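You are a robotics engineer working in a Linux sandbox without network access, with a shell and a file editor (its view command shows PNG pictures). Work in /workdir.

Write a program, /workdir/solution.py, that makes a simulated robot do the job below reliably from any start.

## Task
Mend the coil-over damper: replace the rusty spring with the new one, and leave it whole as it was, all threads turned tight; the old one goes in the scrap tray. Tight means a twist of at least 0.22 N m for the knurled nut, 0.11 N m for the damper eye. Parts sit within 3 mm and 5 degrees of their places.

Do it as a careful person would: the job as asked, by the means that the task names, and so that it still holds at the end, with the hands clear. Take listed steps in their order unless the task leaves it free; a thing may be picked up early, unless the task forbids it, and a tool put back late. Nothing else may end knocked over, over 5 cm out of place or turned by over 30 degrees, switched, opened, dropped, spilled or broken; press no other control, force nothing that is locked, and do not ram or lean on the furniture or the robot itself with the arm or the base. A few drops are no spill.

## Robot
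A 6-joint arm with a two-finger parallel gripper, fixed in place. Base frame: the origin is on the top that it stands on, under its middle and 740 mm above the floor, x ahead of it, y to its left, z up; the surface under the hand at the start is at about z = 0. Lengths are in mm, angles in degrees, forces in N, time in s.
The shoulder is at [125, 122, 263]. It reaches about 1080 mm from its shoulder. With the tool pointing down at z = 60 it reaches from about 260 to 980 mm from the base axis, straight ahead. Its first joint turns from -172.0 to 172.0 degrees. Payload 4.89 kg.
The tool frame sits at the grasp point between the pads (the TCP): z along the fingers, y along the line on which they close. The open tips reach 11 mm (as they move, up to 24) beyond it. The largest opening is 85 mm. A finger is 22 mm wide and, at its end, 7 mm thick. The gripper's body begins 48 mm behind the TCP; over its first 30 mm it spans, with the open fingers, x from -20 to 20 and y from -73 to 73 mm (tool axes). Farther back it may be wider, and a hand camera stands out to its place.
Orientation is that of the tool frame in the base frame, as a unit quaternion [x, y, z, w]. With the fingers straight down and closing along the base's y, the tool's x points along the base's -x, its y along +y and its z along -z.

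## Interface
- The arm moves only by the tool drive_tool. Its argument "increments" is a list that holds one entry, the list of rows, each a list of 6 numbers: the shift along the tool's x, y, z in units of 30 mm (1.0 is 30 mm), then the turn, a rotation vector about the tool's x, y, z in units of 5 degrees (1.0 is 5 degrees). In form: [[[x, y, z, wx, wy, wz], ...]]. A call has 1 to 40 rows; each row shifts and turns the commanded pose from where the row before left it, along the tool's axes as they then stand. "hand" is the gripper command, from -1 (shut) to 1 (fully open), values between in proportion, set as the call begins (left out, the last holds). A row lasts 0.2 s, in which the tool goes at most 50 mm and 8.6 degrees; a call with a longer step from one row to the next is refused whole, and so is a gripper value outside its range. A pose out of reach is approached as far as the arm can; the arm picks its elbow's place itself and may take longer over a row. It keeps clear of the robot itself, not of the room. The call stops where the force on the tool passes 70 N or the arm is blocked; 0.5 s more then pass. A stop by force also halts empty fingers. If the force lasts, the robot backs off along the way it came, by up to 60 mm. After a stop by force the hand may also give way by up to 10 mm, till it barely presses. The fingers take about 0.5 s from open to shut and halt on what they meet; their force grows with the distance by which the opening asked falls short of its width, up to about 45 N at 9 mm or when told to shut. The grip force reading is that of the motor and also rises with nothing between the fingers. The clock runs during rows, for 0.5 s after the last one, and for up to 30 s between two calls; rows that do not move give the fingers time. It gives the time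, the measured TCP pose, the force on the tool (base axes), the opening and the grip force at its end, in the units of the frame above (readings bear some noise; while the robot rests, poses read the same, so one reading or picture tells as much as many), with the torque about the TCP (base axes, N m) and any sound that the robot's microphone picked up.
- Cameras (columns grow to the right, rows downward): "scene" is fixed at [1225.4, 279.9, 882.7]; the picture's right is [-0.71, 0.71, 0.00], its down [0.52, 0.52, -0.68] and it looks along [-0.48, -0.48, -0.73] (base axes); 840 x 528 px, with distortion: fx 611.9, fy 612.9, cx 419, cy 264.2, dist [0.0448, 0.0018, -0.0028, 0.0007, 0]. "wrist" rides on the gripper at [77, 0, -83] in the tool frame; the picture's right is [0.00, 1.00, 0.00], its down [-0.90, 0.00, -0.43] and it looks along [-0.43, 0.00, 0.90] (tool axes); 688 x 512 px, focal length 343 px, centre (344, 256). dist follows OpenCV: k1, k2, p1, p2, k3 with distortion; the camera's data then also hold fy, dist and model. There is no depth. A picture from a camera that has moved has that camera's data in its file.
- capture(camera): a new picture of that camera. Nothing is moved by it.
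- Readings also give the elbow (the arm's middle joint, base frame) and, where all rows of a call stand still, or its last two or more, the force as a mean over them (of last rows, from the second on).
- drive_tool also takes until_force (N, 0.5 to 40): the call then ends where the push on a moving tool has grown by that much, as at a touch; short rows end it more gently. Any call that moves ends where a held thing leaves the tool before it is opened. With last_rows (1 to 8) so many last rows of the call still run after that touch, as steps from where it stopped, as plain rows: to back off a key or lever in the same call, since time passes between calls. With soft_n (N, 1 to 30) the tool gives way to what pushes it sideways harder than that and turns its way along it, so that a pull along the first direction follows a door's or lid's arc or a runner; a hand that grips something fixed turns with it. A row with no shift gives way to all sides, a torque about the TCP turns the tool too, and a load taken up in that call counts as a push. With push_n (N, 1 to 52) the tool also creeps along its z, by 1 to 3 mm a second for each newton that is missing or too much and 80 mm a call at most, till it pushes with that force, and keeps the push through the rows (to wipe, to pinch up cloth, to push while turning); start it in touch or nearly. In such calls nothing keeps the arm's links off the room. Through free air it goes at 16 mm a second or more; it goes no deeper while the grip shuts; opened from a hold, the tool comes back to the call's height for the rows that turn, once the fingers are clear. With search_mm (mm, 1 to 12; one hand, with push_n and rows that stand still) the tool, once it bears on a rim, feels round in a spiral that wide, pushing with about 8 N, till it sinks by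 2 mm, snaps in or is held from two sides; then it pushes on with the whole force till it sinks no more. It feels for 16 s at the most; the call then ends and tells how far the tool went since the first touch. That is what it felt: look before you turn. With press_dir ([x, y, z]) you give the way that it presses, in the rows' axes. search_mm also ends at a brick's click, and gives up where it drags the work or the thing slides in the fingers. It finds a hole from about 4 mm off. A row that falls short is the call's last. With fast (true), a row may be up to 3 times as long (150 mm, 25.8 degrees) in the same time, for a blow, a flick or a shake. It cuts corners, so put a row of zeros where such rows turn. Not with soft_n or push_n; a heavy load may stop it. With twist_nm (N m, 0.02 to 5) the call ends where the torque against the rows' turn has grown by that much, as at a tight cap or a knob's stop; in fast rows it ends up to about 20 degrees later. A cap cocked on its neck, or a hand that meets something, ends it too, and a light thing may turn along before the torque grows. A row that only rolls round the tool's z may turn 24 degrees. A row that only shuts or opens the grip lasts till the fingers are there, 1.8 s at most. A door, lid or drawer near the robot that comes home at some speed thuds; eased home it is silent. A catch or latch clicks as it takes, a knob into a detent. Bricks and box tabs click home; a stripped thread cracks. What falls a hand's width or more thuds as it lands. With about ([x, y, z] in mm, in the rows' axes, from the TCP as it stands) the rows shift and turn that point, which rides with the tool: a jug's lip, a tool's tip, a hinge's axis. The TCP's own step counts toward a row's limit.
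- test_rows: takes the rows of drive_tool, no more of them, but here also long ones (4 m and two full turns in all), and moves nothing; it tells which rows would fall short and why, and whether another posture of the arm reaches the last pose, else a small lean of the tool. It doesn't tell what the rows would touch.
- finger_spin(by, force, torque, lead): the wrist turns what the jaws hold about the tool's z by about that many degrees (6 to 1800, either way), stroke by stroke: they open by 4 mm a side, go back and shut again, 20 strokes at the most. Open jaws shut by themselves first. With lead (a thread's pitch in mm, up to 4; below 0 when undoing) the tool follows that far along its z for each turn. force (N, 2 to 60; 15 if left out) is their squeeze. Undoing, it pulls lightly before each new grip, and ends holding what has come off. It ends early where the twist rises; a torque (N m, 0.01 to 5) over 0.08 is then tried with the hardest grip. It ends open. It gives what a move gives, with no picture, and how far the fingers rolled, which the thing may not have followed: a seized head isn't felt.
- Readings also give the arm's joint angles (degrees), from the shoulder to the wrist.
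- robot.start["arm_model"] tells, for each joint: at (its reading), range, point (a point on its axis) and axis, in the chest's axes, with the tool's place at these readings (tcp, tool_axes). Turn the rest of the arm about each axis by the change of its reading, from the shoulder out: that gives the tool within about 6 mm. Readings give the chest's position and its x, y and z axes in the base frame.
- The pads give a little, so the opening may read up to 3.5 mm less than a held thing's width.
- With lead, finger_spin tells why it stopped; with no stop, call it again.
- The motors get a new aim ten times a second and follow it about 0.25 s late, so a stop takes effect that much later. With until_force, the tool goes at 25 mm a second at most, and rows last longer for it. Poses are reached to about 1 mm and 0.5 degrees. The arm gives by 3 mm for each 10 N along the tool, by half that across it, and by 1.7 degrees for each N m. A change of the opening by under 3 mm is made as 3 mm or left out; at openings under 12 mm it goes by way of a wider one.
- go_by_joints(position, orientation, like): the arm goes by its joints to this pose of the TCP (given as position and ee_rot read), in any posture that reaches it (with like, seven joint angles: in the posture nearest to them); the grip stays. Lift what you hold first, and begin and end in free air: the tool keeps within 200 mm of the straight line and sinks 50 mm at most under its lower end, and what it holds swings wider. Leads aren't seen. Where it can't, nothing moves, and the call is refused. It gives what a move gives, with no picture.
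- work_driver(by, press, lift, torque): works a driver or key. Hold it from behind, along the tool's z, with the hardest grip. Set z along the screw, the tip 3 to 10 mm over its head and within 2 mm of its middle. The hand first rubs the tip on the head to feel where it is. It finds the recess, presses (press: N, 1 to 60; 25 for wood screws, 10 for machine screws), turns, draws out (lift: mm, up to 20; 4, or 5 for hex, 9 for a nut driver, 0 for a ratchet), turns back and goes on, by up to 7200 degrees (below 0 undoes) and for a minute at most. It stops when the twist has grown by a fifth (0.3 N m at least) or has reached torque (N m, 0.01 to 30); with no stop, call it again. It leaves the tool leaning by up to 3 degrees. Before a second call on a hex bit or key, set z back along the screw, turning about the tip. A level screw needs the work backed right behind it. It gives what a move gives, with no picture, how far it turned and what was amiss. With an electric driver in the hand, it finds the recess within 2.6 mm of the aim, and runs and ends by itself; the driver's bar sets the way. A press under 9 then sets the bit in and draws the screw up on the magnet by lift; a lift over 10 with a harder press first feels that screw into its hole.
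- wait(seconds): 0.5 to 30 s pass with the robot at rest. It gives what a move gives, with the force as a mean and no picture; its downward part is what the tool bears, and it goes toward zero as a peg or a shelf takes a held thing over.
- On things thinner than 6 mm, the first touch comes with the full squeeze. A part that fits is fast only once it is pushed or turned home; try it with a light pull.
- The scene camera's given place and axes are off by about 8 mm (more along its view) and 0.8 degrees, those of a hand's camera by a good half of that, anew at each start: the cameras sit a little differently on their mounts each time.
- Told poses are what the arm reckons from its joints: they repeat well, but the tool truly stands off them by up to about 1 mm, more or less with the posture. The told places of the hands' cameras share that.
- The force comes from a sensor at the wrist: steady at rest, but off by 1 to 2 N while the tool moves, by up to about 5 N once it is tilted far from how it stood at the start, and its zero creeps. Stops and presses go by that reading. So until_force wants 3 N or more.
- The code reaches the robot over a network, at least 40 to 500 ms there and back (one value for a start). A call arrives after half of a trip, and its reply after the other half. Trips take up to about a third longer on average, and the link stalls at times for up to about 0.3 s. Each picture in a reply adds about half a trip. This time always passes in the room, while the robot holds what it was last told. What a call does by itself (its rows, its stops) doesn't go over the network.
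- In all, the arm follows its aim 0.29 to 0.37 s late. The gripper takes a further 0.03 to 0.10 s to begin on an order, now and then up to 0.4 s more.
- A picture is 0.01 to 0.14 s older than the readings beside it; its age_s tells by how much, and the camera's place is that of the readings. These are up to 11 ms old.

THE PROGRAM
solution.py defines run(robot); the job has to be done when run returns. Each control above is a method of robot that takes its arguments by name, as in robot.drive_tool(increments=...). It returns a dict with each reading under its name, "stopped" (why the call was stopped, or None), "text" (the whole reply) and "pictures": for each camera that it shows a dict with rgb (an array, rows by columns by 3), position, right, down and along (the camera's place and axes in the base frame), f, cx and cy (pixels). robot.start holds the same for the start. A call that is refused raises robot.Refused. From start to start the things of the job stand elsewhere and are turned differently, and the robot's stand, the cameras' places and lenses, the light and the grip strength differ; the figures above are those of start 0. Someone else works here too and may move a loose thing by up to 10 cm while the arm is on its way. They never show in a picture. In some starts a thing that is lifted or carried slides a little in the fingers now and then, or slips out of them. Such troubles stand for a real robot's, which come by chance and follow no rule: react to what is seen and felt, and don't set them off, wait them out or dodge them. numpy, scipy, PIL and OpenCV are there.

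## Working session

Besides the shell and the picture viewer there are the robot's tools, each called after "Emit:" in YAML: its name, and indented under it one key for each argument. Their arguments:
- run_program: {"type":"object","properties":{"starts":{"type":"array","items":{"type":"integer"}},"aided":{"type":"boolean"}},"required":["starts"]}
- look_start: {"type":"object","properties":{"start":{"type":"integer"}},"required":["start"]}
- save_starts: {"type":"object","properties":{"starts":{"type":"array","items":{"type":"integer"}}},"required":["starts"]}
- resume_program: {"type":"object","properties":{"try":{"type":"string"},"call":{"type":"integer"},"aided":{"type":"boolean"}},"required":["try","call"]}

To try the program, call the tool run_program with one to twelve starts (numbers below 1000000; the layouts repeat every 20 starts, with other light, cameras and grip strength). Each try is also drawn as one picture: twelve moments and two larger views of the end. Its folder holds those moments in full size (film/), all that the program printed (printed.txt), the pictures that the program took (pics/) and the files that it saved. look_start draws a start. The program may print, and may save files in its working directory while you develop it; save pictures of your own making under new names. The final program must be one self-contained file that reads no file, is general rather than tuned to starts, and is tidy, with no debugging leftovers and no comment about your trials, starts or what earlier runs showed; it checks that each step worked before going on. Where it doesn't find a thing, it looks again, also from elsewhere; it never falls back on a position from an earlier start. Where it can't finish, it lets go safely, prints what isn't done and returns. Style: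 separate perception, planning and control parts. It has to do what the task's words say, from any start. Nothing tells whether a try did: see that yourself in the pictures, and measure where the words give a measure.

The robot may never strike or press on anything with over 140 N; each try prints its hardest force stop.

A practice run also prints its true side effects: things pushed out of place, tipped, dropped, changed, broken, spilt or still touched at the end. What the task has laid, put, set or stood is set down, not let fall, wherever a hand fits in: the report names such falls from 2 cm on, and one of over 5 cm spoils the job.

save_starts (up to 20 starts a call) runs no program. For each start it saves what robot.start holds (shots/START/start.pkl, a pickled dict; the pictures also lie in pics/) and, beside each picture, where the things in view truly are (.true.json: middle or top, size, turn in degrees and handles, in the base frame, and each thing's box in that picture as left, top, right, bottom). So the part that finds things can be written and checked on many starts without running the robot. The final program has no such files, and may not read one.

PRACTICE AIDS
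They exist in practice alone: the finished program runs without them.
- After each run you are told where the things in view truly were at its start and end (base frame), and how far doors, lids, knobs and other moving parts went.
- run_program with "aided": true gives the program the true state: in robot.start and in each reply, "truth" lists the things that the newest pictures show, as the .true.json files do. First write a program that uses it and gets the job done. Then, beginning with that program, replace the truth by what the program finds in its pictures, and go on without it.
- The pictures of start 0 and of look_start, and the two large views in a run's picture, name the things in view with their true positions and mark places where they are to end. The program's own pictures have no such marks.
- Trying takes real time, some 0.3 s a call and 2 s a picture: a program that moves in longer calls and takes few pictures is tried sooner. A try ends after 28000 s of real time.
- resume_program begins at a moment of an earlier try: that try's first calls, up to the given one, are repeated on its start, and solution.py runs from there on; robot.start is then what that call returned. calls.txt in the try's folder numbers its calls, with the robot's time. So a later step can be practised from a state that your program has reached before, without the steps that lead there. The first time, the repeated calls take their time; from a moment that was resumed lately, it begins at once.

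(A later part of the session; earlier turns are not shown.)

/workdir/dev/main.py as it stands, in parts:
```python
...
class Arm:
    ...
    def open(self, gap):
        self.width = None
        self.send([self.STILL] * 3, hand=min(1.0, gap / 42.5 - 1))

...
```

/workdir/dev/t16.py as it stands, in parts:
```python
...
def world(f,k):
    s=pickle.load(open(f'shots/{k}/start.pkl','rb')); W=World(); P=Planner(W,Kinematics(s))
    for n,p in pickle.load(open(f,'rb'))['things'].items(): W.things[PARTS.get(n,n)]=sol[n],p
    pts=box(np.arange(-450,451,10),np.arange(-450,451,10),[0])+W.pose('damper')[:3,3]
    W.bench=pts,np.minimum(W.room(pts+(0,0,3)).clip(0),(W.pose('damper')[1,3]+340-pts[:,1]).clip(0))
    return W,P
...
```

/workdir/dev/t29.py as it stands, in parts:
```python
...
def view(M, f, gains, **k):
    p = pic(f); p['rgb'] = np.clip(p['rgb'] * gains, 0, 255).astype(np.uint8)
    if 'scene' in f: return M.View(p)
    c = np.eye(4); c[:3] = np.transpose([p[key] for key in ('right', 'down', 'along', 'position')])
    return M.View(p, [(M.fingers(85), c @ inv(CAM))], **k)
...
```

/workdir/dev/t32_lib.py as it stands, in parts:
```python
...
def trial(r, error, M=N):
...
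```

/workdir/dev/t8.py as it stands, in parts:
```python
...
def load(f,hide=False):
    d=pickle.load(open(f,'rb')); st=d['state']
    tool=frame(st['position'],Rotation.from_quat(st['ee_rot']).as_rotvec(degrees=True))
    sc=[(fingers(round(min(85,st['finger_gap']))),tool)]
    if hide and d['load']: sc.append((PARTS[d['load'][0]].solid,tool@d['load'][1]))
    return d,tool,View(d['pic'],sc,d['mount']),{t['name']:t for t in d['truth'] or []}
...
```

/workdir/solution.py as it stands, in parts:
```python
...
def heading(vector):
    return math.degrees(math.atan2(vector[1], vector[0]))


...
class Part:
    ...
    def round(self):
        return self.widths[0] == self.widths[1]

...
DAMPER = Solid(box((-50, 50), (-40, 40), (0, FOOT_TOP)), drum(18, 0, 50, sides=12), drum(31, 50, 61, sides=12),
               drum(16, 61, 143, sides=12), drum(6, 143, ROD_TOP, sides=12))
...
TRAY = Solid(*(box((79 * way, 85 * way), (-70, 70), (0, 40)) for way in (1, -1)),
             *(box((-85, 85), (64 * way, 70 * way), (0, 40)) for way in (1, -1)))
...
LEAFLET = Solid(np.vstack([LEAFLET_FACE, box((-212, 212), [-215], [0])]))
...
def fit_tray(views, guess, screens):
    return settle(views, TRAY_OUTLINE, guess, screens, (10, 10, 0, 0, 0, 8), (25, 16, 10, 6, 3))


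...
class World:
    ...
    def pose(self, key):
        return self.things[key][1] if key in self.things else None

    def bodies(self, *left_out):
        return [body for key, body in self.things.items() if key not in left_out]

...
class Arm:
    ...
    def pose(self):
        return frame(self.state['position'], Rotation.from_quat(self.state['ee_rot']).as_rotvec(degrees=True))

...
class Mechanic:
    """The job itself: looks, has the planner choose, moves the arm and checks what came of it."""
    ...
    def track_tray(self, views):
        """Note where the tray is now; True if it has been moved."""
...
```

```bash
cd /workdir && cp dev/main.py dev/main_v13.py && cp dev/main.py solution.py && md5sum solution.py && python3 - <<'EOF'
import ast, re
s = open('/workdir/solution.py').read(); t = ast.parse(s)
names = {n.name for n in ast.walk(t) if isinstance(n, (ast.FunctionDef, ast.ClassDef))} | {x.id for n in t.body if isinstance(n, ast.Assign) for x in ast.walk(n.targets[0]) if isinstance(x, ast.Name)}
print('unused:', [n for n in names if len(re.findall(r'\b' + n + r'\b', s)) < 2 and n != '__init__'])
print('long lines:', sum(len(l) > 120 for l in s.splitlines()), '| file access or truth:', re.findall(r'(?<![.\w])open\((?!self)|truth|pickle|np\.load|imread', s))
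EOF
```

```text
6e56fe9bb492e49643cbceedc4d0d301  solution.py
unused: ['run']
long lines: 0 | file access or truth: []
```

Emit:
run_program:
  starts: [152,162,163,164,165,166,167,168,169,170,171,172]
  aided: false

```text
start 152: the program ran to its end; ended at 692 s after 393 calls; force stops 0; side effects: none; picture: runs/036_start152/film.png
truly, at the start (base frame, mm): new spring middle [790.0, -37.0, 45.0], turned 141.0 degrees; spring retainer middle [760.0, -155.0, 154.0], turned 180.0 degrees; knurled nut middle [760.0, -155.0, 167.0], turned -180.0 degrees; damper eye middle [760.0, -155.0, 194.0], turned 180.0 degrees; rusty spring middle [760.0, -155.0, 107.0], turned 180.0 degrees; scrap tray top [980.0, -155.0, 4.0], turned 180.0 degrees
truly, at the end (base frame, mm): new spring middle [761.0, -156.0, 107.0], turned 125.0 degrees; spring retainer middle [760.0, -155.0, 154.0], turned 165.0 degrees; knurled nut middle [760.0, -155.0, 167.0], turned -62.0 degrees; damper eye middle [760.0, -155.0, 194.0], turned -180.0 degrees; rusty spring middle [983.0, -155.0, 49.0], turned 180.0 degrees; leaflet middle [638.0, -373.0, 133.0], turned 171.0 degrees
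The damper is mended and the rusty spring is scrapped.

start 162: the program ran to its end; ended at 948 s after 552 calls; force stops 0; side effects: none; picture: runs/036_start162/film.png
truly, at the start (base frame, mm): new spring middle [726.0, -62.0, 45.0], turned -7.0 degrees; spring retainer middle [810.0, -155.0, 154.0], turned 180.0 degrees; knurled nut middle [810.0, -155.0, 167.0], turned 180.0 degrees; damper eye middle [810.0, -155.0, 194.0], turned 180.0 degrees; rusty spring middle [810.0, -155.0, 107.0], turned 180.0 degrees; scrap tray top [1030.0, -155.0, 4.0], turned 180.0 degrees; leaflet middle [807.0, -392.0, 133.0], turned 178.0 degrees
truly, at the end (base frame, mm): new spring middle [810.0, -156.0, 107.0], turned -21.0 degrees; spring retainer middle [810.0, -155.0, 154.0], turned 179.0 degrees; knurled nut middle [810.0, -155.0, 167.0], turned -94.0 degrees; damper eye middle [810.0, -155.0, 194.0], turned 179.0 degrees; rusty spring middle [1008.0, -157.0, 49.0], turned -180.0 degrees
The damper is mended and the rusty spring is scrapped.

start 163: the program ran to its end; ended at 701 s after 395 calls; force stops 0; side effects: none; picture: runs/036_start163/film.png
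truly, at the start (base frame, mm): new spring middle [688.0, -204.0, 45.0], turned 62.0 degrees; spring retainer middle [810.0, -205.0, 154.0], turned 180.0 degrees; knurled nut middle [810.0, -205.0, 167.0], turned -180.0 degrees; damper eye middle [810.0, -205.0, 194.0], turned 180.0 degrees; rusty spring middle [810.0, -205.0, 107.0], turned 180.0 degrees; scrap tray top [1030.0, -205.0, 4.0], turned 180.0 degrees
truly, at the end (base frame, mm): new spring middle [811.0, -205.0, 107.0], turned 61.0 degrees; spring retainer middle [810.0, -205.0, 154.0], turned 165.0 degrees; knurled nut middle [810.0, -205.0, 167.0], turned -73.0 degrees; damper eye middle [810.0, -205.0, 194.0], turned 179.0 degrees; rusty spring middle [1033.0, -205.0, 49.0], turned -132.0 degrees; scrap tray top [1030.0, -205.0, 4.0], turned -180.0 degrees
The damper is mended and the rusty spring is scrapped.

start 164: the program ran to its end; ended at 684 s after 393 calls; force stops 0; side effects: none; picture: runs/036_start164/film.png
truly, at the start (base frame, mm): new spring middle [574.0, -364.0, 45.0], turned 57.0 degrees; spring retainer middle [760.0, -155.0, 154.0], turned 180.0 degrees; knurled nut middle [760.0, -155.0, 167.0], turned 180.0 degrees; damper eye middle [760.0, -155.0, 194.0], turned 180.0 degrees; rusty spring middle [760.0, -155.0, 107.0], turned 180.0 degrees; scrap tray top [980.0, -155.0, 4.0], turned 180.0 degrees
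truly, at the end (base frame, mm): new spring middle [759.0, -154.0, 107.0], turned 70.0 degrees; spring retainer middle [760.0, -155.0, 154.0], turned 165.0 degrees; knurled nut middle [760.0, -155.0, 167.0], turned -59.0 degrees; damper eye middle [760.0, -155.0, 194.0], turned -179.0 degrees; rusty spring middle [982.0, -156.0, 49.0], turned -180.0 degrees
The damper is mended and the rusty spring is scrapped.

start 165: the program ran to its end; ended at 741 s after 389 calls; force stops 0; side effects: none; picture: runs/036_start165/film.png
truly, at the start (base frame, mm): new spring middle [680.0, -186.0, 45.0], turned 88.0 degrees; spring retainer middle [810.0, -155.0, 154.0], turned 180.0 degrees; knurled nut middle [810.0, -155.0, 167.0], turned -180.0 degrees; damper eye middle [810.0, -155.0, 194.0], turned 180.0 degrees; rusty spring middle [810.0, -155.0, 107.0], turned 180.0 degrees; scrap tray top [1030.0, -155.0, 4.0], turned 180.0 degrees
truly, at the end (base frame, mm): new spring middle [811.0, -156.0, 107.0], turned 83.0 degrees; spring retainer middle [810.0, -155.0, 154.0], turned -180.0 degrees; knurled nut middle [810.0, -155.0, 167.0], turned -82.0 degrees; damper eye middle [810.0, -155.0, 194.0], turned -180.0 degrees; rusty spring middle [1008.0, -154.0, 49.0], turned -180.0 degrees; scrap tray top [1030.0, -155.0, 4.0], turned -180.0 degrees; leaflet middle [712.0, -404.0, 133.0], turned -165.0 degrees
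The damper is mended and the rusty spring is scrapped.

start 166: the program ran to its end; ended at 680 s after 390 calls; force stops 0; side effects: none; picture: runs/036_start166/film.png
truly, at the start (base frame, mm): new spring middle [652.0, -124.0, 45.0], turned 157.0 degrees; spring retainer middle [810.0, -155.0, 154.0], turned 180.0 degrees; knurled nut middle [810.0, -155.0, 167.0], turned -180.0 degrees; damper eye middle [810.0, -155.0, 194.0], turned 180.0 degrees; rusty spring middle [810.0, -155.0, 107.0], turned 180.0 degrees; scrap tray top [1030.0, -155.0, 4.0], turned 180.0 degrees
truly, at the end (base frame, mm): new spring middle [811.0, -154.0, 107.0], turned 140.0 degrees; spring retainer middle [810.0, -155.0, 154.0], turned -179.0 degrees; knurled nut middle [810.0, -155.0, 167.0], turned -90.0 degrees; damper eye middle [810.0, -155.0, 194.0], turned 180.0 degrees; rusty spring middle [1008.0, -153.0, 49.0], turned -180.0 degrees
The damper is mended and the rusty spring is scrapped.

start 167: the program ran to its end; ended at 684 s after 389 calls; force stops 0; side effects: none; picture: runs/036_start167/film.png
truly, at the start (base frame, mm): new spring middle [631.0, -202.0, 45.0], turned 86.0 degrees; spring retainer middle [760.0, -155.0, 154.0], turned 180.0 degrees; knurled nut middle [760.0, -155.0, 167.0], turned 180.0 degrees; damper eye middle [760.0, -155.0, 194.0], turned 180.0 degrees; rusty spring middle [760.0, -155.0, 107.0], turned 180.0 degrees; scrap tray top [980.0, -155.0, 4.0], turned 180.0 degrees
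truly, at the end (base frame, mm): new spring middle [761.0, -156.0, 107.0], turned 86.0 degrees; spring retainer middle [760.0, -155.0, 154.0], turned -180.0 degrees; knurled nut middle [760.0, -155.0, 167.0], turned -88.0 degrees; damper eye middle [760.0, -155.0, 194.0], turned 179.0 degrees; rusty spring middle [981.0, -156.0, 49.0], turned -180.0 degrees
The damper is mended and the rusty spring is scrapped.

start 168: the program ran to its end; ended at 717 s after 400 calls; force stops 0; side effects: none; picture: runs/036_start168/film.png
truly, at the start (base frame, mm): new spring middle [265.0, -485.0, 45.0], turned -49.0 degrees; spring retainer middle [463.0, -682.0, 154.0], turned 135.0 degrees; knurled nut middle [463.0, -682.0, 167.0], turned 135.0 degrees; damper eye middle [463.0, -682.0, 194.0], turned 135.0 degrees; rusty spring middle [463.0, -682.0, 107.0], turned 135.0 degrees; scrap tray top [619.0, -838.0, 4.0], turned 135.0 degrees
truly, at the end (base frame, mm): new spring middle [462.0, -682.0, 107.0], turned -59.0 degrees; spring retainer middle [463.0, -682.0, 154.0], turned 135.0 degrees; knurled nut middle [463.0, -682.0, 167.0], turned -148.0 degrees; damper eye middle [463.0, -682.0, 194.0], turned 135.0 degrees; rusty spring middle [621.0, -839.0, 49.0], turned 166.0 degrees
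The damper is mended and the rusty spring is scrapped.

start 169: the program ran to its end; ended at 792 s after 413 calls; force stops 0; side effects: none; picture: runs/036_start169/film.png
truly, at the start (base frame, mm): new spring middle [856.0, -249.0, 45.0], turned -123.0 degrees; spring retainer middle [810.0, -155.0, 154.0], turned 180.0 degrees; knurled nut middle [810.0, -155.0, 167.0], turned 180.0 degrees; damper eye middle [810.0, -155.0, 194.0], turned 180.0 degrees; rusty spring middle [810.0, -155.0, 107.0], turned 180.0 degrees; scrap tray top [1030.0, -155.0, 4.0], turned 180.0 degrees
truly, at the end (base frame, mm): new spring middle [811.0, -155.0, 107.0], turned -131.0 degrees; spring retainer middle [810.0, -155.0, 154.0], turned 165.0 degrees; knurled nut middle [810.0, -155.0, 167.0], turned -74.0 degrees; damper eye middle [810.0, -155.0, 194.0], turned 178.0 degrees; rusty spring middle [1008.0, -156.0, 49.0], turned -179.0 degrees; scrap tray top [1030.0, -155.0, 4.0], turned 180.0 degrees
The damper is mended and the rusty spring is scrapped.

start 170: the program ran to its end; ended at 877 s after 434 calls; force stops 0; side effects: scrap tray was pushed out of place; damper rusty was dropped, not set down; picture: runs/036_start170/film.png
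truly, at the start (base frame, mm): new spring middle [602.0, -58.0, 45.0], turned 106.0 degrees; spring retainer middle [810.0, -155.0, 154.0], turned 180.0 degrees; knurled nut middle [810.0, -155.0, 167.0], turned -180.0 degrees; damper eye middle [810.0, -155.0, 194.0], turned 180.0 degrees; rusty spring middle [810.0, -155.0, 107.0], turned 180.0 degrees; scrap tray top [1030.0, -155.0, 4.0], turned 180.0 degrees
truly, at the end (base frame, mm): new spring middle [811.0, -155.0, 107.0], turned 96.0 degrees; spring retainer middle [810.0, -155.0, 154.0], turned 166.0 degrees; knurled nut middle [810.0, -155.0, 167.0], turned -90.0 degrees; damper eye middle [810.0, -155.0, 194.0], turned 180.0 degrees; rusty spring middle [557.0, -265.0, 25.0], turned 75.0 degrees; scrap tray top [1082.0, -174.0, 4.0], turned -155.0 degrees
Setback: the part slipped out of the fingers.
Setback: the rusty spring cannot be brought there as it is held.
Setback: the arm was stopped on its way.
Setback: the rusty spring cannot be brought there as it is held.
Setback: the rusty spring cannot be brought there as it is held.
Setback: the rusty spring cannot be brought there as it is held.
Setback: the rusty spring cannot be brought there as it is held.
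Setback: the rusty spring cannot be brought there as it is held.
Setback: the rusty spring cannot be brought there as it is held.
Setback: the rusty spring cannot be brought there as it is held.
Setback: the rusty spring cannot be brought there as it is held.
Setback: the rusty spring cannot be brought there as it is held.
Setback: the rusty spring cannot be brought there as it is held.
Setback: the rusty spring cannot be brought there as it is held.
Setback: the rusty spring cannot be brought there as it is held.
Setback: the rusty spring cannot be brought there as it is held.
Setback: the rusty spring cannot be brought there as it is held.
Setback: the rusty spring cannot be brought there as it is held.
Setback: the rusty spring cannot be brought there as it is held.
Setback: the rusty spring cannot be brought there as it is held.
Not done: put the rusty spring in the scrap tray.
The scrap tray is 55 mm and 26 degrees from where it first stood.

start 171: the program ran to its end; ended at 749 s after 390 calls; force stops 0; side effects: none; picture: runs/036_start171/film.png
truly, at the start (base frame, mm): new spring middle [747.0, -263.0, 45.0], turned 128.0 degrees; spring retainer middle [810.0, -155.0, 154.0], turned 180.0 degrees; knurled nut middle [810.0, -155.0, 167.0], turned -180.0 degrees; damper eye middle [810.0, -155.0, 194.0], turned 180.0 degrees; rusty spring middle [810.0, -155.0, 107.0], turned 180.0 degrees; scrap tray top [1030.0, -155.0, 4.0], turned 180.0 degrees
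truly, at the end (base frame, mm): new spring middle [809.0, -155.0, 107.0], turned 130.0 degrees; spring retainer middle [810.0, -155.0, 154.0], turned 165.0 degrees; knurled nut middle [810.0, -155.0, 167.0], turned -82.0 degrees; damper eye middle [810.0, -155.0, 194.0], turned 179.0 degrees; rusty spring middle [1007.0, -156.0, 49.0], turned -180.0 degrees
The damper is mended and the rusty spring is scrapped.

start 172: the program ran to its end; ended at 746 s after 395 calls; force stops 0; side effects: none; picture: runs/036_start172/film.png
truly, at the start (base frame, mm): new spring middle [790.0, -37.0, 45.0], turned 141.0 degrees; spring retainer middle [760.0, -155.0, 154.0], turned 180.0 degrees; knurled nut middle [760.0, -155.0, 167.0], turned 180.0 degrees; damper eye middle [760.0, -155.0, 194.0], turned 180.0 degrees; rusty spring middle [760.0, -155.0, 107.0], turned 180.0 degrees; scrap tray top [980.0, -155.0, 4.0], turned 180.0 degrees
truly, at the end (base frame, mm): new spring middle [761.0, -155.0, 107.0], turned 129.0 degrees; spring retainer middle [759.0, -155.0, 154.0], turned 164.0 degrees; knurled nut middle [760.0, -155.0, 167.0], turned -27.0 degrees; damper eye middle [760.0, -155.0, 194.0], turned 179.0 degrees; rusty spring middle [981.0, -155.0, 49.0], turned -180.0 degrees; leaflet middle [638.0, -373.0, 133.0], turned 171.0 degrees
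Setback: the part slipped out of the fingers.
The damper is mended and the rusty spring is scrapped.
```

View /workdir/runs/036_start170/film.png

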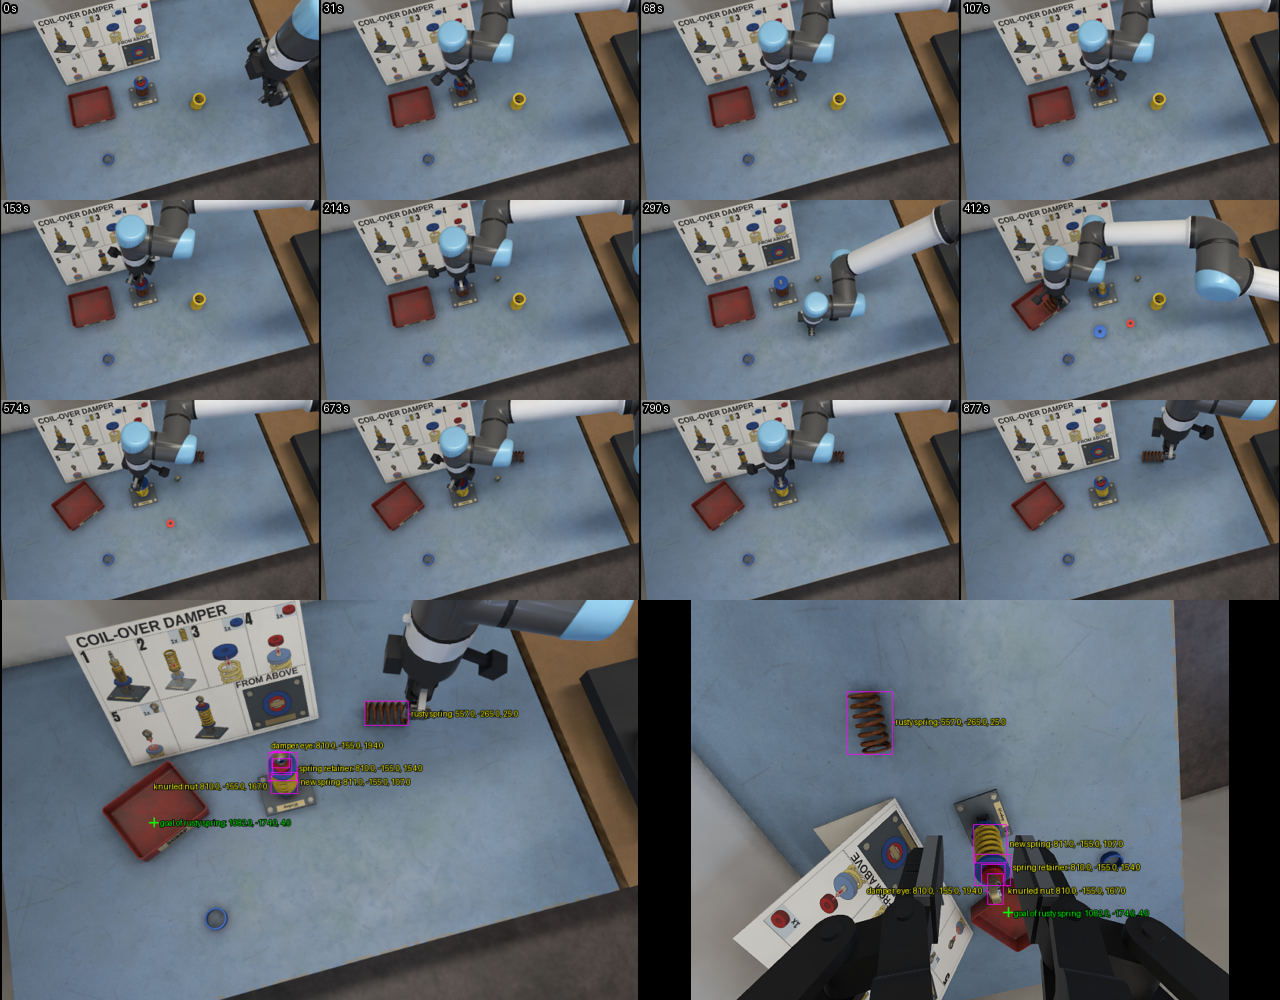

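```bash
cd /workdir && python3 - <<'EOF'
import glob, json, cv2, numpy as np
fs = sorted(glob.glob('/workdir/runs/036_start170/pics/*_wrist.png'))
for f in fs: 
    j = json.load(open(f[:-4] + '.json')); print(f.split('/')[-1][:3], j['position'], end=' | ')
EOF
echo; sed -n 165,250p runs/036_start170/calls.txt | tr '\n' ';'; cat dev/resume.py dev/hooks.py dev/build.sh
```

```text
000 [470.9, 35.3, 571.7] | 003 [558.0, -115.3, 513.2] | 006 [704.7, -43.1, 512.4] | 008 [773.2, -74.5, 402.9] | 012 [836.5, -214.7, 403.3] | 014 [840.8, -226.5, 298.2] | 017 [739.7, -187.6, 298.2] | 019 [778.6, -85.9, 298.1] | 022 [879.9, -125.5, 298.1] | 101 [869.1, -205.0, 322.4] | 103 [576.9, -186.2, 166.5] | 105 [573.7, -185.4, 141.2] | 113 [572.9, -184.8, 165.4] | 176 [868.5, -204.9, 305.3] | 178 [654.7, 13.9, 148.3] | 180 [654.4, 14.1, 124.0] | 187 [655.7, 14.5, 129.7] | 190 [734.7, -136.3, 274.7] | 194 [735.3, -136.3, 256.1] | 197 [735.2, -136.2, 305.8] | 199 [785.6, 13.5, 151.2] | 201 [786.0, 15.0, 126.5] | 208 [786.3, 15.0, 132.8] | 211 [713.2, -132.2, 244.8] | 214 [713.9, -131.1, 206.8] | 218 [714.4, -131.4, 343.0] | 226 [737.1, -106.4, 412.8] | 228 [919.3, -329.1, 217.7] | 230 [822.2, -223.0, 217.6] | 233 [923.8, -289.2, 182.3] | 237 [922.8, -287.8, 127.6] | 240 [923.0, -288.5, 151.7] | 243 [1042.1, -132.2, 210.4] | 246 [1041.4, -132.5, 186.2] | 248 [1041.4, -132.5, 186.2] | 255 [744.9, -4.5, 413.8] | 258 [961.3, -136.8, 199.7] | 260 [829.4, -6.2, 168.3] | 263 [943.9, -159.2, 117.2] | 266 [944.3, -159.2, 59.6] | 270 [944.0, -159.1, 84.5] | 279 [527.8, -34.9, 204.0] | 282 [528.6, -33.6, 167.7] | 285 [528.5, -33.6, 193.0] | 287 [738.2, -115.9, 383.6] | 289 [739.6, -115.4, 358.6] | 297 [742.3, -117.5, 297.6] | 300 [785.2, 14.0, 128.8] | 303 [785.4, 14.4, 109.7] | 306 [785.4, 14.6, 134.1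] | 308 [741.4, -117.9, 326.2] | 311 [741.3, -118.2, 301.1] | 317 [737.6, -116.6, 294.0] | 321 [653.2, 14.5, 125.6] | 324 [655.5, 14.0, 107.5] | 327 [655.5, 13.9, 132.4] | 330 [869.0, -206.0, 322.4] | 332 [871.9, -206.9, 296.3] | 395 [792.8, -80.5, 302.4] | 398 [572.7, -188.1, 164.3] | 401 [572.8, -187.7, 125.3] | 404 [572.7, -187.5, 149.9] | 407 [734.8, -149.4, 342.2] | 409 [733.4, -148.3, 316.5] | 487 [886.2, -157.2, 338.4] | 
165 325.2 s capture;166 326.7 s drive_tool;167 328.5 s drive_tool;168 330.9 s drive_tool;169 332.9 s drive_tool;170 334.4 s drive_tool;171 334.6 s capture;172 337.0 s drive_tool;173 341.7 s drive_tool;174 341.9 s capture;175 343.6 s drive_tool;176 347.3 s drive_tool;177 347.5 s capture;178 349.9 s drive_tool;179 354.2 s drive_tool;180 354.4 s capture;181 357.3 s drive_tool;182 362.0 s wait;183 363.7 s drive_tool;184 365.4 s drive_tool;185 367.4 s drive_tool;186 369.7 s drive_tool;187 369.9 s capture;188 374.7 s drive_tool;189 374.9 s capture;190 379.8 s drive_tool;191 380.1 s capture;192 383.0 s drive_tool;193 388.6 s drive_tool;194 388.8 s capture;195 390.5 s drive_tool;196 395.4 s drive_tool;197 395.6 s capture;198 397.6 s drive_tool;199 399.3 s drive_tool;200 399.5 s capture;201 408.7 s drive_tool;202 409.9 s drive_tool;203 410.2 s capture;204 412.2 s drive_tool;205 412.4 s capture;206 413.8 s drive_tool;207 414.1 s capture;208 417.3 s drive_tool;209 420.8 s drive_tool;210 423.6 s drive_tool;211 425.3 s drive_tool;212 427.3 s drive_tool;213 431.2 s drive_tool;214 431.5 s capture;215 437.1 s drive_tool;216 437.3 s capture;217 442.6 s drive_tool;218 442.8 s capture;219 446.2 s drive_tool;220 450.5 s drive_tool;221 450.7 s capture;222 452.3 s drive_tool;223 457.3 s drive_tool;224 457.6 s capture;225 459.8 s drive_tool;226 461.4 s drive_tool;227 461.7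 s capture;228 468.4 s drive_tool;229 477.4 s drive_tool;230 479.8 s drive_tool;231 480.8 s drive_tool;232 483.0 s drive_tool;233 484.9 s drive_tool;234 488.4 s drive_tool;235 488.6 s capture;236 490.1 s drive_tool;237 493.6 s drive_tool;238 493.9 s capture;239 496.1 s drive_tool;240 497.7 s drive_tool;241 498.0 s capture;242 502.4 s drive_tool;243 502.7 s capture;244 504.7 s drive_tool;245 504.9 s capture;246 506.3 s drive_tool;247 515.2 s drive_tool;248 516.7 s drive_tool;249 518.7 s drive_tool;250 520.4 s drive_tool;

def _resumed(robot):
    robot.start.setdefault('arm_model', {'at': [23.06, 3.78, 0.0, 83.07, 86.73, 89.88, 23.21], 'range': [[-170.0, 170.0], [-95.0, 112.0], [0.0, 0.0], [2.0, 164.0], [-66.0, 273.0], [-170.0, 170.0], [-175.0, 175.0]], 'point': [[60.0, 0.0, 0.0], [5.9, 127.0, 0.0], [5.9, 127.0, 0.0], [83.1, 17.4, 424.1], [443.2, 170.7, 445.6], [393.4, 287.6, 445.6], [485.2, 326.9, 345.4]], 'axis': [[0.0, 0.0, 1.0], [-0.3917, 0.9201, 0.0], [0.0, 0.0, 0.0], [-0.3917, 0.9201, 0.0], [0.3917, -0.9201, 0.0], [-0.9201, -0.3917, 0.0021], [-0.0028, 0.0012, -1.0]], 'slides': [False, False, False, False, False, False, False], 'tcp': [484.8, 327.1, 203.4], 'tool_axes': [[-1.0, 0.0025, 0.0028], [0.0025, 1.0, 0.0012], [-0.0028, 0.0012, -1.0]]})
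    m = Mechanic(robot); m.mount = np.array([[0.999974, 0.003071, -0.006479, -0.874428], [-0.003052, 0.999991, 0.002991, -0.797381], [0.006488, -0.002971, 0.999975, -4.14883], [0.0, 0.0, 0.0, 1.0]])
    parts = {p.name: p for p in (EYE, NUT, RETAINER, OLD_SPRING, NEW_SPRING)}
    solids = {'damper': DAMPER, 'tray': TRAY, 'leaflet': LEAFLET, 'spacer': SPACER}
    for k, v in {'leaflet': [[0.9573, -0.2891, -0.0, 705.0063], [0.2891, 0.9573, -0.0, -321.0815], [0.0, 0.0, 1.0, 0.0], [0.0, 0.0, 0.0, 1.0]], 'damper': [[-1.0, -0.0067, 0.0, 809.6958], [0.0067, -1.0, 0.0, -154.8206], [0.0, 0.0, 1.0, 0.0], [0.0, 0.0, 0.0, 1.0]], 'tray': [[0.9983, 0.0586, 0.0, 1092.5272], [-0.0586, 0.9983, -0.0, -136.7259], [-0.0, 0.0, 1.0, -0.0], [0.0, 0.0, 0.0, 1.0]], 'spacer': [[0.9949, -0.1013, 0.0, 1009.5767], [0.1013, 0.9949, 0.0, 70.446], [-0.0, -0.0, 1.0, -0.0], [0.0, 0.0, 0.0, 1.0]], 'damper eye': [[1.0, 0.0084, -0.0, 649.9717], [-0.0084, 1.0, 0.0, -134.9244], [0.0, -0.0, 1.0, 0.0], [0.0, 0.0, 0.0, 1.0]], 'knurled nut': [[1.0, 0.0, 0.0, 730.4676], [0.0, 1.0, -0.0, -4.8807], [-0.0, 0.0, 1.0, 0.0], [0.0, 0.0, 0.0, 1.0]], 'spring retainer': [[-0.2588, 0.9659, -0.0, 859.5588], [-0.9659, -0.2588, 0.0, -4.5095], [0.0, 0.0, 1.0, 0.0], [0.0, 0.0, 0.0, 1.0]], 'rusty spring': [[-0.2621, 0.965, 0.0, 1006.9093], [-0.965, -0.2621, -0.0, -155.5064], [0.0, -0.0, 1.0, 4.0], [0.0, 0.0, 0.0, 1.0]]}.items():
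        if k in parts: m.world.put(parts[k], np.array(v))
        else: m.world.things[k] = solids[k], np.array(v)
    line = np.arange(-450, 451, 10); pts = box(line, line, [0]) + (*m.world.pose('damper')[:2, 3], 0)
    m.world.bench = pts, np.where((pts[:, 0] > 520) & (pts[:, 1] < 180) & (pts[:, 1] > -300), 100., 0.)
    m.last_seen[NEW_SPRING] = np.array([972., -200, 25]); print(m.persist(m.fit, NEW_SPRING))
_run = _resumed


# ---- development hooks (never part of the final program)
import pickle as _pk, time as _tm, traceback as _tb
DROP = {}      # e.g. {('new spring', 1): (fraction of the travel, )}
class _Proxy:
    def __init__(s, robot):
        s.r = robot; s.Refused = robot.Refused; s.start = robot.start; s.n = 0; s.truth = {}; s.last = robot.start; s.pics = 0
    def note(s, r):
        s.n += 1
        for t in r.get('truth') or []:
            if 'centre' in t: s.truth[t['name']] = t
        if 'position' in r: s.last = r
        return r
    def drive_tool(s, **k):
        r = s.note(s.r.drive_tool(**k)); rows = k['increments'][0]
        o = {a: b for a, b in k.items() if a != 'increments'}
        ex = [x[:160] for x in r['text'].split('\n') if not x.startswith(('time_s','position','ee_rot','wrist_force','ft_torque','finger_gap','grasp_force','joint','elbow','chest','truth','mean force'))]
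        tool = frame(r['position'], Rotation.from_quat(r['ee_rot']).as_rotvec(degrees=True)); y, l = angles(tool)
        _log(f"      #{s.n} t={r['time_s']} rows={len(rows)} {o} p={r['position']} yaw={y:.1f} lean={np.round(l,1).tolist()} F={r.get('mean force', r['wrist_force'])} T={r['ft_torque'][2]} Z={_M[0].arm.idle_twist:.3f} gap={r['finger_gap']} {ex if r['stopped'] or 'search_mm' in o or 'reach' in r['text'] else ''}")
        return r
    def capture(s, **k):
        r = s.note(s.r.capture(**k)); s.pics += 1
        _pk.dump({'pic': r['pictures'][k['camera']], 'state': {a: b for a, b in s.last.items() if a not in ('pictures', 'truth')}, 'truth': r.get('truth'), 'mount': _M[0].mount, 'things': {getattr(a, 'name', a): b[1] for a, b in _M[0].world.things.items()}, 'load': _M[0].load and (_M[0].load[0].name, _M[0].load[1])}, open(f'v{s.pics:03d}.pkl', 'wb'))
        _log(f"      #{s.n} picture v{s.pics:03d}"); return r
    def wait(s, **k): return s.note(s.r.wait(**k))
_LOG = []; _M = []
def _log(x):
    if not _LOG: _LOG.append(open('log.txt', 'w'))
    _LOG[0].write(x + '\n'); _LOG[0].flush()
def _fmt(x):
    if isinstance(x, Part): return x.name
    if isinstance(x, Plan): return f'Plan(tool={_fmt(x.tool)} gap={x.gap})'
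    if isinstance(x, np.ndarray) and x.shape == (4, 4):
        if tilt(x) > 115: y, l = angles(x); return f'<{np.round(x[:3,3],1).tolist()} yaw {y:.0f} lean {np.round(l).tolist()}>'
        return f'<{np.round(x[:3,3],1).tolist()} head {heading(x[:,0]):.1f} tilt {tilt(x):.1f}>'
    if isinstance(x, tuple): return '(' + ', '.join(map(_fmt, x)) + ')'
    if isinstance(x, (float, np.floating)): return f'{x:.2f}'
    if isinstance(x, np.ndarray): return str(np.round(x, 1).tolist())[:80]
    return type(x).__name__ if isinstance(x, (list, Solid, View)) or callable(x) else str(x)[:80]
def _truth(part):
    m = _M[0]; t = m.robot.truth.get(part.name)
    pose = m.arm.pose @ m.load[1] if m.load and m.load[0] is part else m.world.pose(part)
    if t is None or pose is None: return ''
    return f" TRUE {t['centre']} yaw {t['yaw']} tilt {t.get('tilt')} err {np.round(apply(pose, part.solid.middle) - t['centre'], 1).tolist()}"
def _wrap(owner, name):
    f = owner[name] if isinstance(owner, dict) else getattr(owner, name)
    def g(*a, **k):
        t0 = _tm.process_time(); args = a if isinstance(owner, dict) else a[1:]
        top = name in ('survey', 'remove', 'scrap', 'fit', 'recover', 'rearrange', 'unscrew', 'inspect', 'draw_out')
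        if top: _log(f"== {name} {_fmt(args)} at call {_M[0].robot.n}")
        try: r = f(*a, **k)
        except Setback as e: _log(f'  !! {name}: {e}'); raise
        part = next((x for x in args if isinstance(x, Part)), _M[0].load[0] if _M[0].load else None)
        _log(f"  {name}({part.name if part else ''}) -> {_fmt(r)} [{_tm.process_time()-t0:.1f}s]" + (_truth(part) if part and owner is Mechanic else '') + (f' foot {_M[0].foot():.1f}' if name == 'lower' else ''))
        return r
    if isinstance(owner, dict): owner[name] = g
    else: setattr(owner, name, g)
for _n in 'survey remove scrap fit recover rearrange unscrew inspect recheck carry lower start_thread screw_home track_tray draw_out take check_hold put_aside choose'.split(): _wrap(Mechanic, _n)
_wrap(Planner, 'transfer'); _wrap(Planner, 'drag')
for _n in 'find_damper calibrate find_leaflet find_tray find_body measure_hold settle'.split(): _wrap(globals(), _n)
_init = Mechanic.__init__
def _init2(s, robot): _M.append(s); _init(s, robot)
Mechanic.__init__ = _init2
_run = run
def run(robot):
    try: _run(_Proxy(robot))
    except Exception: _log(_tb.format_exc()); print(_tb.format_exc()[-900:])
#!/bin/sh
cat /workdir/dev/main.py /workdir/dev/hooks.py "$@" > /workdir/solution.py
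```

```bash
cd /workdir && python3 - <<'EOF'
import cv2, numpy as np
ims = []
for n in (218, 226, 228, 230, 233, 237, 240, 243, 246, 248, 255, 258, 263, 270, 279, 285):
    a = cv2.resize(cv2.imread(f'/workdir/runs/036_start170/pics/{n}_wrist.png'), (430, 320)); cv2.putText(a, str(n), (5, 24), 0, 0.9, (0, 255, 0), 2); ims.append(a)
cv2.imwrite('/tmp/m.png', np.vstack([np.hstack(ims[i:i + 4]) for i in range(0, 16, 4)]))
EOF
grep -n capture runs/036_start170/calls.txt | awk '{print $1, $2}' | sed -n 22,45p | tr '\n' ';'; ls runs/036_start170/film; cat dev/mkresume.py | head -40
```

```text
165:165 325.2;171:171 334.6;174:174 341.9;177:177 347.5;180:180 354.4;187:187 369.9;189:189 374.9;191:191 380.1;194:194 388.8;197:197 395.6;200:200 399.5;203:203 410.2;205:205 412.4;207:207 414.1;214:214 431.5;216:216 437.3;218:218 442.8;221:221 450.7;224:224 457.6;227:227 461.7;235:235 488.6;238:238 493.9;241:241 498.0;243:243 502.7;00_0s.png
01_31s.png
02_68s.png
03_107s.png
04_153s.png
05_214s.png
06_297s.png
07_412s.png
08_574s.png
09_673s.png
10_790s.png
11_877s.png
"""mkresume.py PKL START 'steps' -> dev/resume.py : harness that sets the world from a logged picture"""
import sys,pickle,numpy as np
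d=pickle.load(open(sys.argv[1],'rb')); st=pickle.load(open(f'shots/{int(sys.argv[2])%20}/start.pkl','rb'))
things={k:np.round(v,4).tolist() for k,v in d['things'].items()}
open('dev/resume.py','w').write(f'''

def _resumed(robot):
    robot.start.setdefault('arm_model', {st['arm_model']!r})
    m = Mechanic(robot); m.mount = np.array({np.round(d['mount'],6).tolist()})
    parts = {{p.name: p for p in (EYE, NUT, RETAINER, OLD_SPRING, NEW_SPRING)}}
    solids = {{'damper': DAMPER, 'tray': TRAY, 'leaflet': LEAFLET, 'spacer': SPACER}}
    for k, v in {things!r}.items():
        if k in parts: m.world.put(parts[k], np.array(v))
        else: m.world.things[k] = solids[k], np.array(v)
    line = np.arange(-450, 451, 10); pts = box(line, line, [0]) + (*m.world.pose('damper')[:2, 3], 0)
    m.world.bench = pts, np.where((pts[:, 0] > 520) & (pts[:, 1] < 180) & (pts[:, 1] > -300), 100., 0.)
    {sys.argv[3]}
_run = _resumed
''')
```

View /tmp/m.png

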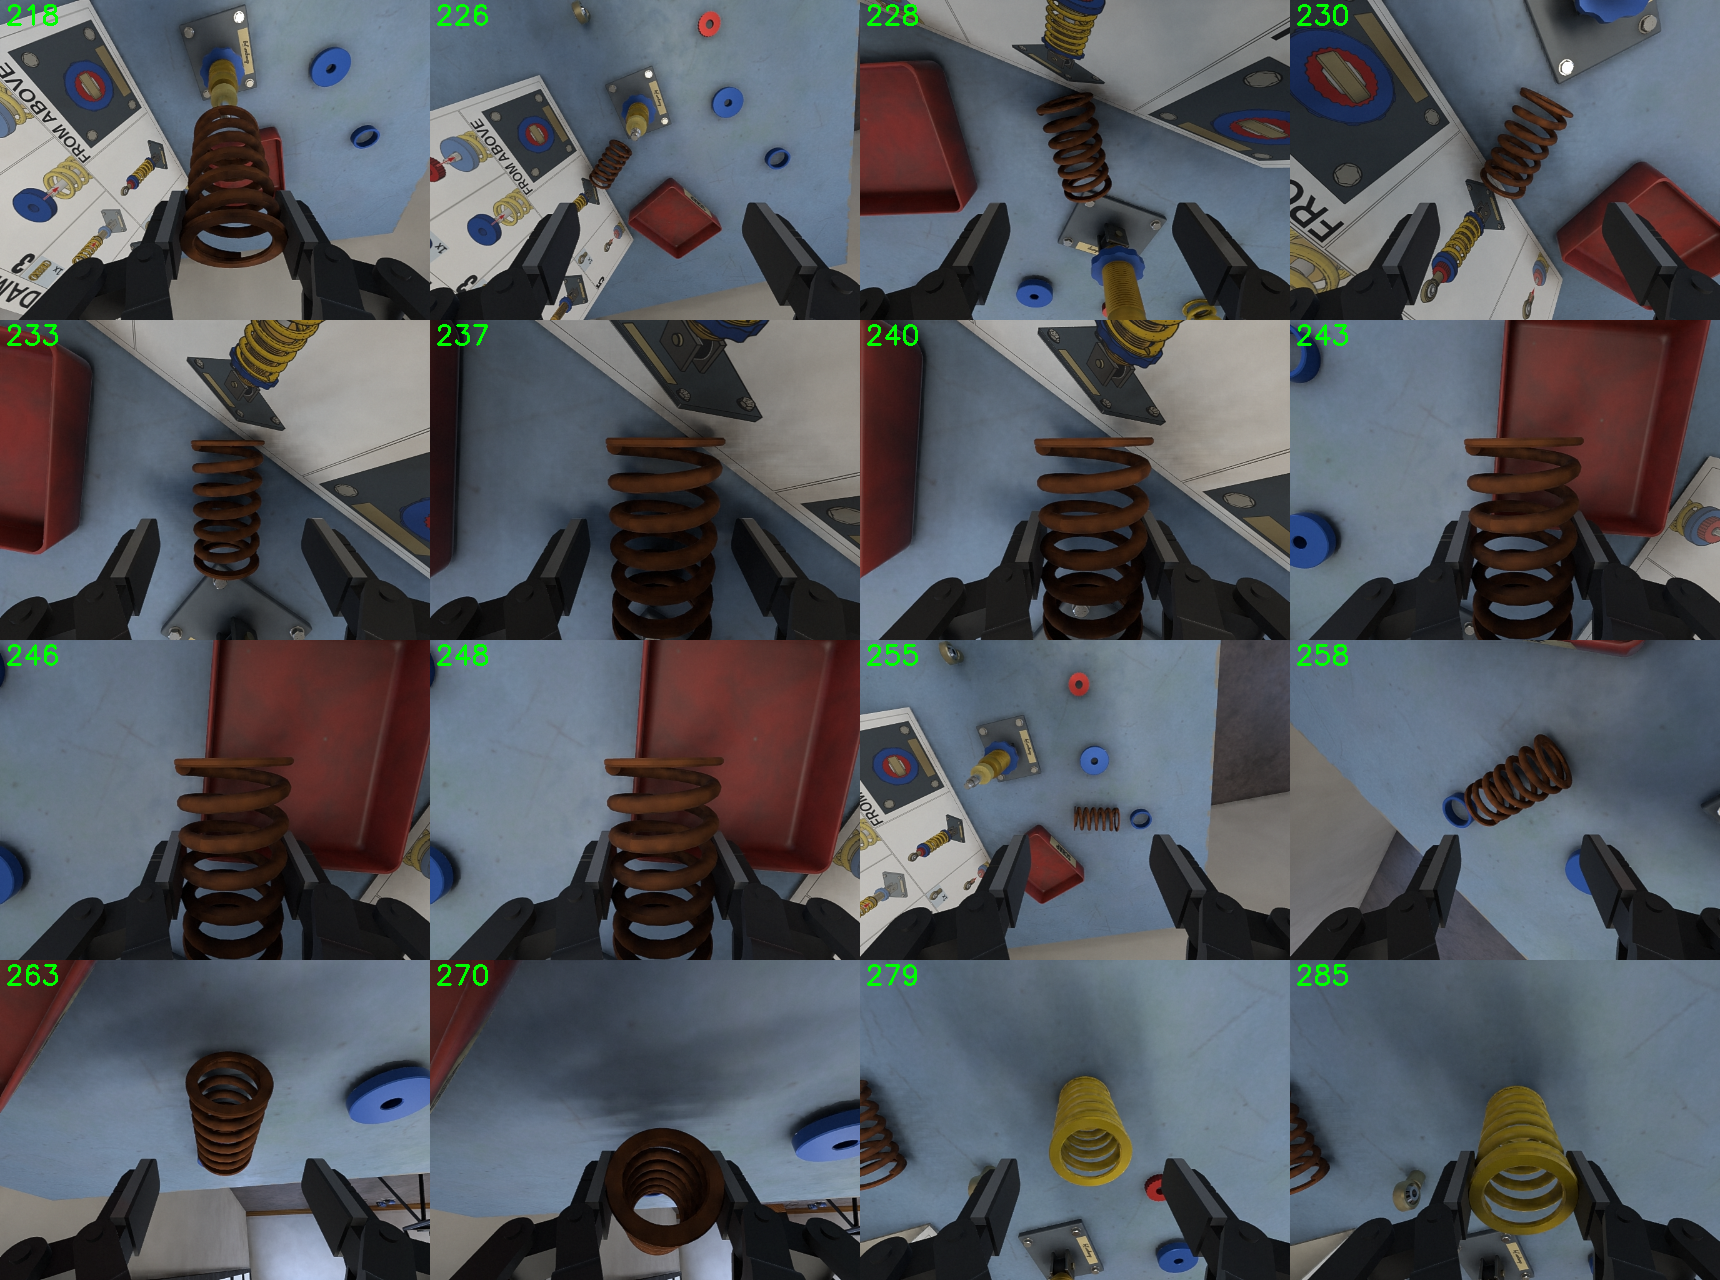

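```bash
cd /workdir && cat > dev/t35.py <<'EOF'
import glob, cv2, numpy as np, os
def tray(f):
    im = cv2.GaussianBlur(cv2.imread(f).astype(np.float32), (0, 0), 1); l = np.log(im + 8)
    red = ((l[..., 2] - l[..., 1] > 0.55) & (np.abs(l[..., 0] - l[..., 1]) < 0.3)).astype(np.uint8)
    n, lab, st, c = cv2.connectedComponentsWithStats(cv2.morphologyEx(red, cv2.MORPH_CLOSE, np.ones((7, 7), np.uint8)))
    k = 1 + st[1:, 4].argmax(); pts = np.argwhere(lab == k)[:, ::-1].astype(np.float32)
    (x, y), (w, h), a = cv2.minAreaRect(pts)
    return np.array([x, y]), (w * h) ** 0.5
n = slips = 0
for r in sorted(glob.glob('runs/*_start*')):
    fs = sorted(glob.glob(r + '/film/*.png'))
    if len(fs) < 12 or not os.path.exists(r + '/printed.txt') or int(r[5:8]) < 12: continue
    text = open(r + '/printed.txt').read(); hooks = 'development hooks' in open(r + '/solution.py').read()
    (a, size), (b, _) = tray(fs[0]), tray(fs[-1]); mm = np.linalg.norm(a - b) * 165 / size
    n += 1; slips += 'slipped' in text
    if mm > 12: print(r, f'tray moved ~{mm:.0f} mm', 'slips', text.count('slipped'), 'hooks' * hooks, '|', text.strip().split('\n')[-1][:70])
print(n, 'runs,', slips, 'with a slip')
EOF
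python3 dev/t35.py
cat > dev/t36.py <<'EOF'
from t32_lib import *
r = 'runs/036_start170'
things, mount = trial(r, np.eye(4))
m = N.Mechanic(types.SimpleNamespace(start=start))
for k, solid in (('damper', DAMPER), ('tray', TRAY), ('leaflet', LEAFLET)): m.world.things[k] = solid, things[k]
print('home', things['tray'][:2, 3].round(), round(heading(things['tray'][:, 0])), 'true end (1082, -174) 25')
for n in (218, 226, 228, 230, 248, 255, 487):
    v = view(N, f'{r}/pics/{n}_wrist.png', np.ones(3), mount=mount)
    known = m.world.pose('tray'); q = fit_tray([v], known, m.world.bodies('tray'))[1]
    print(n, 'fit at known', round(q, 2), m.track_tray([v]), m.world.pose('tray')[:2, 3].round(), round(heading(m.world.pose('tray')[:, 0])))
EOF
python3 dev/t36.py
```

```text
runs/012_start3 tray moved ~12 mm slips 2 hooks | Setback: there is no clear way.
runs/012_start9 tray moved ~14 mm slips 1 hooks | The damper is mended and the rusty spring is in the scrap tray.
runs/013_start10 tray moved ~41 mm slips 4 hooks | Stopped: the rusty spring is not to be seen. Not done: put the rusty s
runs/013_start3 tray moved ~37 mm slips 5 hooks | The damper is mended and the rusty spring is in the scrap tray.
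runs/013_start5 tray moved ~54 mm slips 3 hooks | Stopped: the rusty spring cannot be gripped where it is. Not done: put
runs/015_start56 tray moved ~83 mm slips 2 hooks | The damper is mended and the rusty spring is in the scrap tray.
runs/016_start46 tray moved ~18 mm slips 2 hooks | Stopped: the rusty spring is not to be seen. Not done: put the rusty s
runs/024_start75 tray moved ~66 mm slips 3 hooks | The damper is mended and the rusty spring is scrapped.
runs/025_start75 tray moved ~66 mm slips 0 hooks | True
runs/026_start89 tray moved ~27 mm slips 4  | The damper is mended and the rusty spring is scrapped.
runs/032_start136 tray moved ~54 mm slips 2  | The damper is mended and the rusty spring is scrapped.
runs/036_start170 tray moved ~57 mm slips 1  | The scrap tray is 55 mm and 26 degrees from where it first stood.
213 runs, 65 with a slip
home [1030. -155.] 0 true end (1082, -174) 25
218 fit at known 0.24 False [1030. -155.] 0
226 fit at known 0.69 False [1030. -155.] 0
228 fit at known 0.09 True [1083. -174.] 25
230 fit at known 0.93 False [1083. -174.] 25
248 fit at known 0.57 False [1083. -174.] 25
255 fit at known 0.55 False [1083. -174.] 25
487 fit at known 0.0 False [1083. -174.] 25
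```

```bash
cd /workdir && cat > dev/t37.py <<'EOF'
import glob, pickle, numpy as np, sys
for r in sys.argv[1:]:
    print('==', r); print(open(f'runs/{r}/printed.txt').read())
    last = None
    for f in sorted(glob.glob(f'runs/{r}/v*.pkl')):
        d = pickle.load(open(f, 'rb')); T = {t['name']: t for t in d['truth'] or []}
        t = T.get('scrap tray'); now = (t and (t.get('top') or t.get('centre')), None if 'tray' not in d['things'] else d['things']['tray'][:2, 3].round().tolist())
        if now != last: print(f[-8:], d['state']['time_s'], 'true/believed', now, 'load', d['load'] and d['load'][0])
        last = now
EOF
python3 dev/t37.py 015_start56 024_start75; for r in 015_start56 024_start75; do echo $r; grep -n "^== \|!!\|track_tray() -> True" runs/$r/log.txt | cut -c1-110 | head -40; done
python3 - <<'EOF'
import cv2, glob, numpy as np
rows = []
for r in ('015_start56', '024_start75'):
    fs = sorted(glob.glob(f'/workdir/runs/{r}/film/*.png'))
    ims = []
    for f in [fs[i] for i in (5, 6, 7, 8, 11)]:
        a = cv2.resize(cv2.imread(f), (350, 220)); cv2.putText(a, f.split('/')[-1][3:-4], (5, 20), 0, 0.7, (0, 255, 0), 2); ims.append(a)
    rows.append(np.hstack(ims))
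cv2.imwrite('/tmp/m.png', np.vstack(rows))
EOF
```

```text
== 015_start56
Setback: the part slipped out of the fingers.
Setback: the part slipped out of the fingers.
The damper is mended and the rusty spring is in the scrap tray.

v001.pkl 0.0 true/believed (None, None) load None
v010.pkl 143.9 true/believed (None, [1030.0, -154.0]) load damper eye
== 024_start75
Setback: the part slipped out of the fingers.
Setback: the new spring cannot be gripped as it has to be.
Setback: the part slipped out of the fingers.
Setback: the part slipped out of the fingers.
Setback: the spring retainer is not where it was.
The damper is mended and the rusty spring is scrapped.

v001.pkl 0.0 true/believed (None, None) load None
v010.pkl 146.2 true/believed (None, [1029.0, -155.0]) load damper eye
v036.pkl 391.9 true/believed (None, [1093.0, -137.0]) load None
015_start56
1:== survey () at call 0
34:== remove (damper eye) at call 17
42:== unscrew (damper eye) at call 21
124:== remove (knurled nut) at call 88
132:== unscrew (knurled nut) at call 92
207:== remove (spring retainer) at call 152
229:  !! carry: the part slipped out of the fingers
230:  !! remove: the part slipped out of the fingers
231:== recover () at call 162
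236:== remove (spring retainer) at call 166
243:== inspect (spring retainer, [819.7, 9.5, 8.0]) at call 168
255:== scrap (rusty spring) at call 172
303:== fit (new spring) at call 193
343:== fit (spring retainer) at call 213
365:  !! carry: the part slipped out of the fingers
366:  !! fit: the part slipped out of the fingers
367:== recover () at call 223
372:== fit (spring retainer) at call 227
379:== inspect (spring retainer, [814.7, -15.8, 8.0]) at call 229
428:== fit (knurled nut) at call 252
521:== fit (damper eye) at call 323
024_start75
1:== survey () at call 0
34:== remove (damper eye) at call 17
42:== unscrew (damper eye) at call 21
124:== remove (knurled nut) at call 88
132:== unscrew (knurled nut) at call 92
207:== remove (spring retainer) at call 152
247:== scrap (rusty spring) at call 171
297:== fit (new spring) at call 192
319:  !! carry: the part slipped out of the fingers
320:  !! fit: the part slipped out of the fingers
321:== recover () at call 202
326:== fit (new spring) at call 206
332:  track_tray() -> True [0.1s]
334:== inspect (new spring, [972.6, -200.2, 24.8]) at call 208
345:== rearrange (new spring) at call 212
348:== draw_out (new spring) at call 212
364:== inspect (new spring, [972.7, -196.5, 24.8]) at call 221
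375:== rearrange (new spring) at call 225
378:== draw_out (new spring) at call 225
394:== inspect (new spring, [972.3, -196.9, 24.8]) at call 234
405:== rearrange (new spring) at call 238
408:== draw_out (new spring) at call 238
424:== inspect (new spring, [961.7, -197.7, 24.8]) at call 247
435:== rearrange (new spring) at call 251
438:== draw_out (new spring) at call 251
454:== inspect (new spring, [961.0, -197.3, 24.8]) at call 260
466:== rearrange (new spring) at call 265
469:== draw_out (new spring) at call 265
480:  !! fit: the new spring cannot be gripped as it has to be
481:== recover () at call 272
486:== fit (new spring) at call 275
492:== inspect (new spring, [950.7, -189.0, 24.8]) at call 277
503:== rearrange (new spring) at call 281
583:== fit (spring retainer) at call 320
605:  !! carry: the part slipped out of the fingers
606:  !! fit: the part slipped out of the fingers
607:== recover () at call 330
612:== fit (spring retainer) at call 334
618:== inspect (spring retainer, [875.5, 25.6, 8.0]) at call 336
650:  !! carry: the part slipped out of the fingers
```

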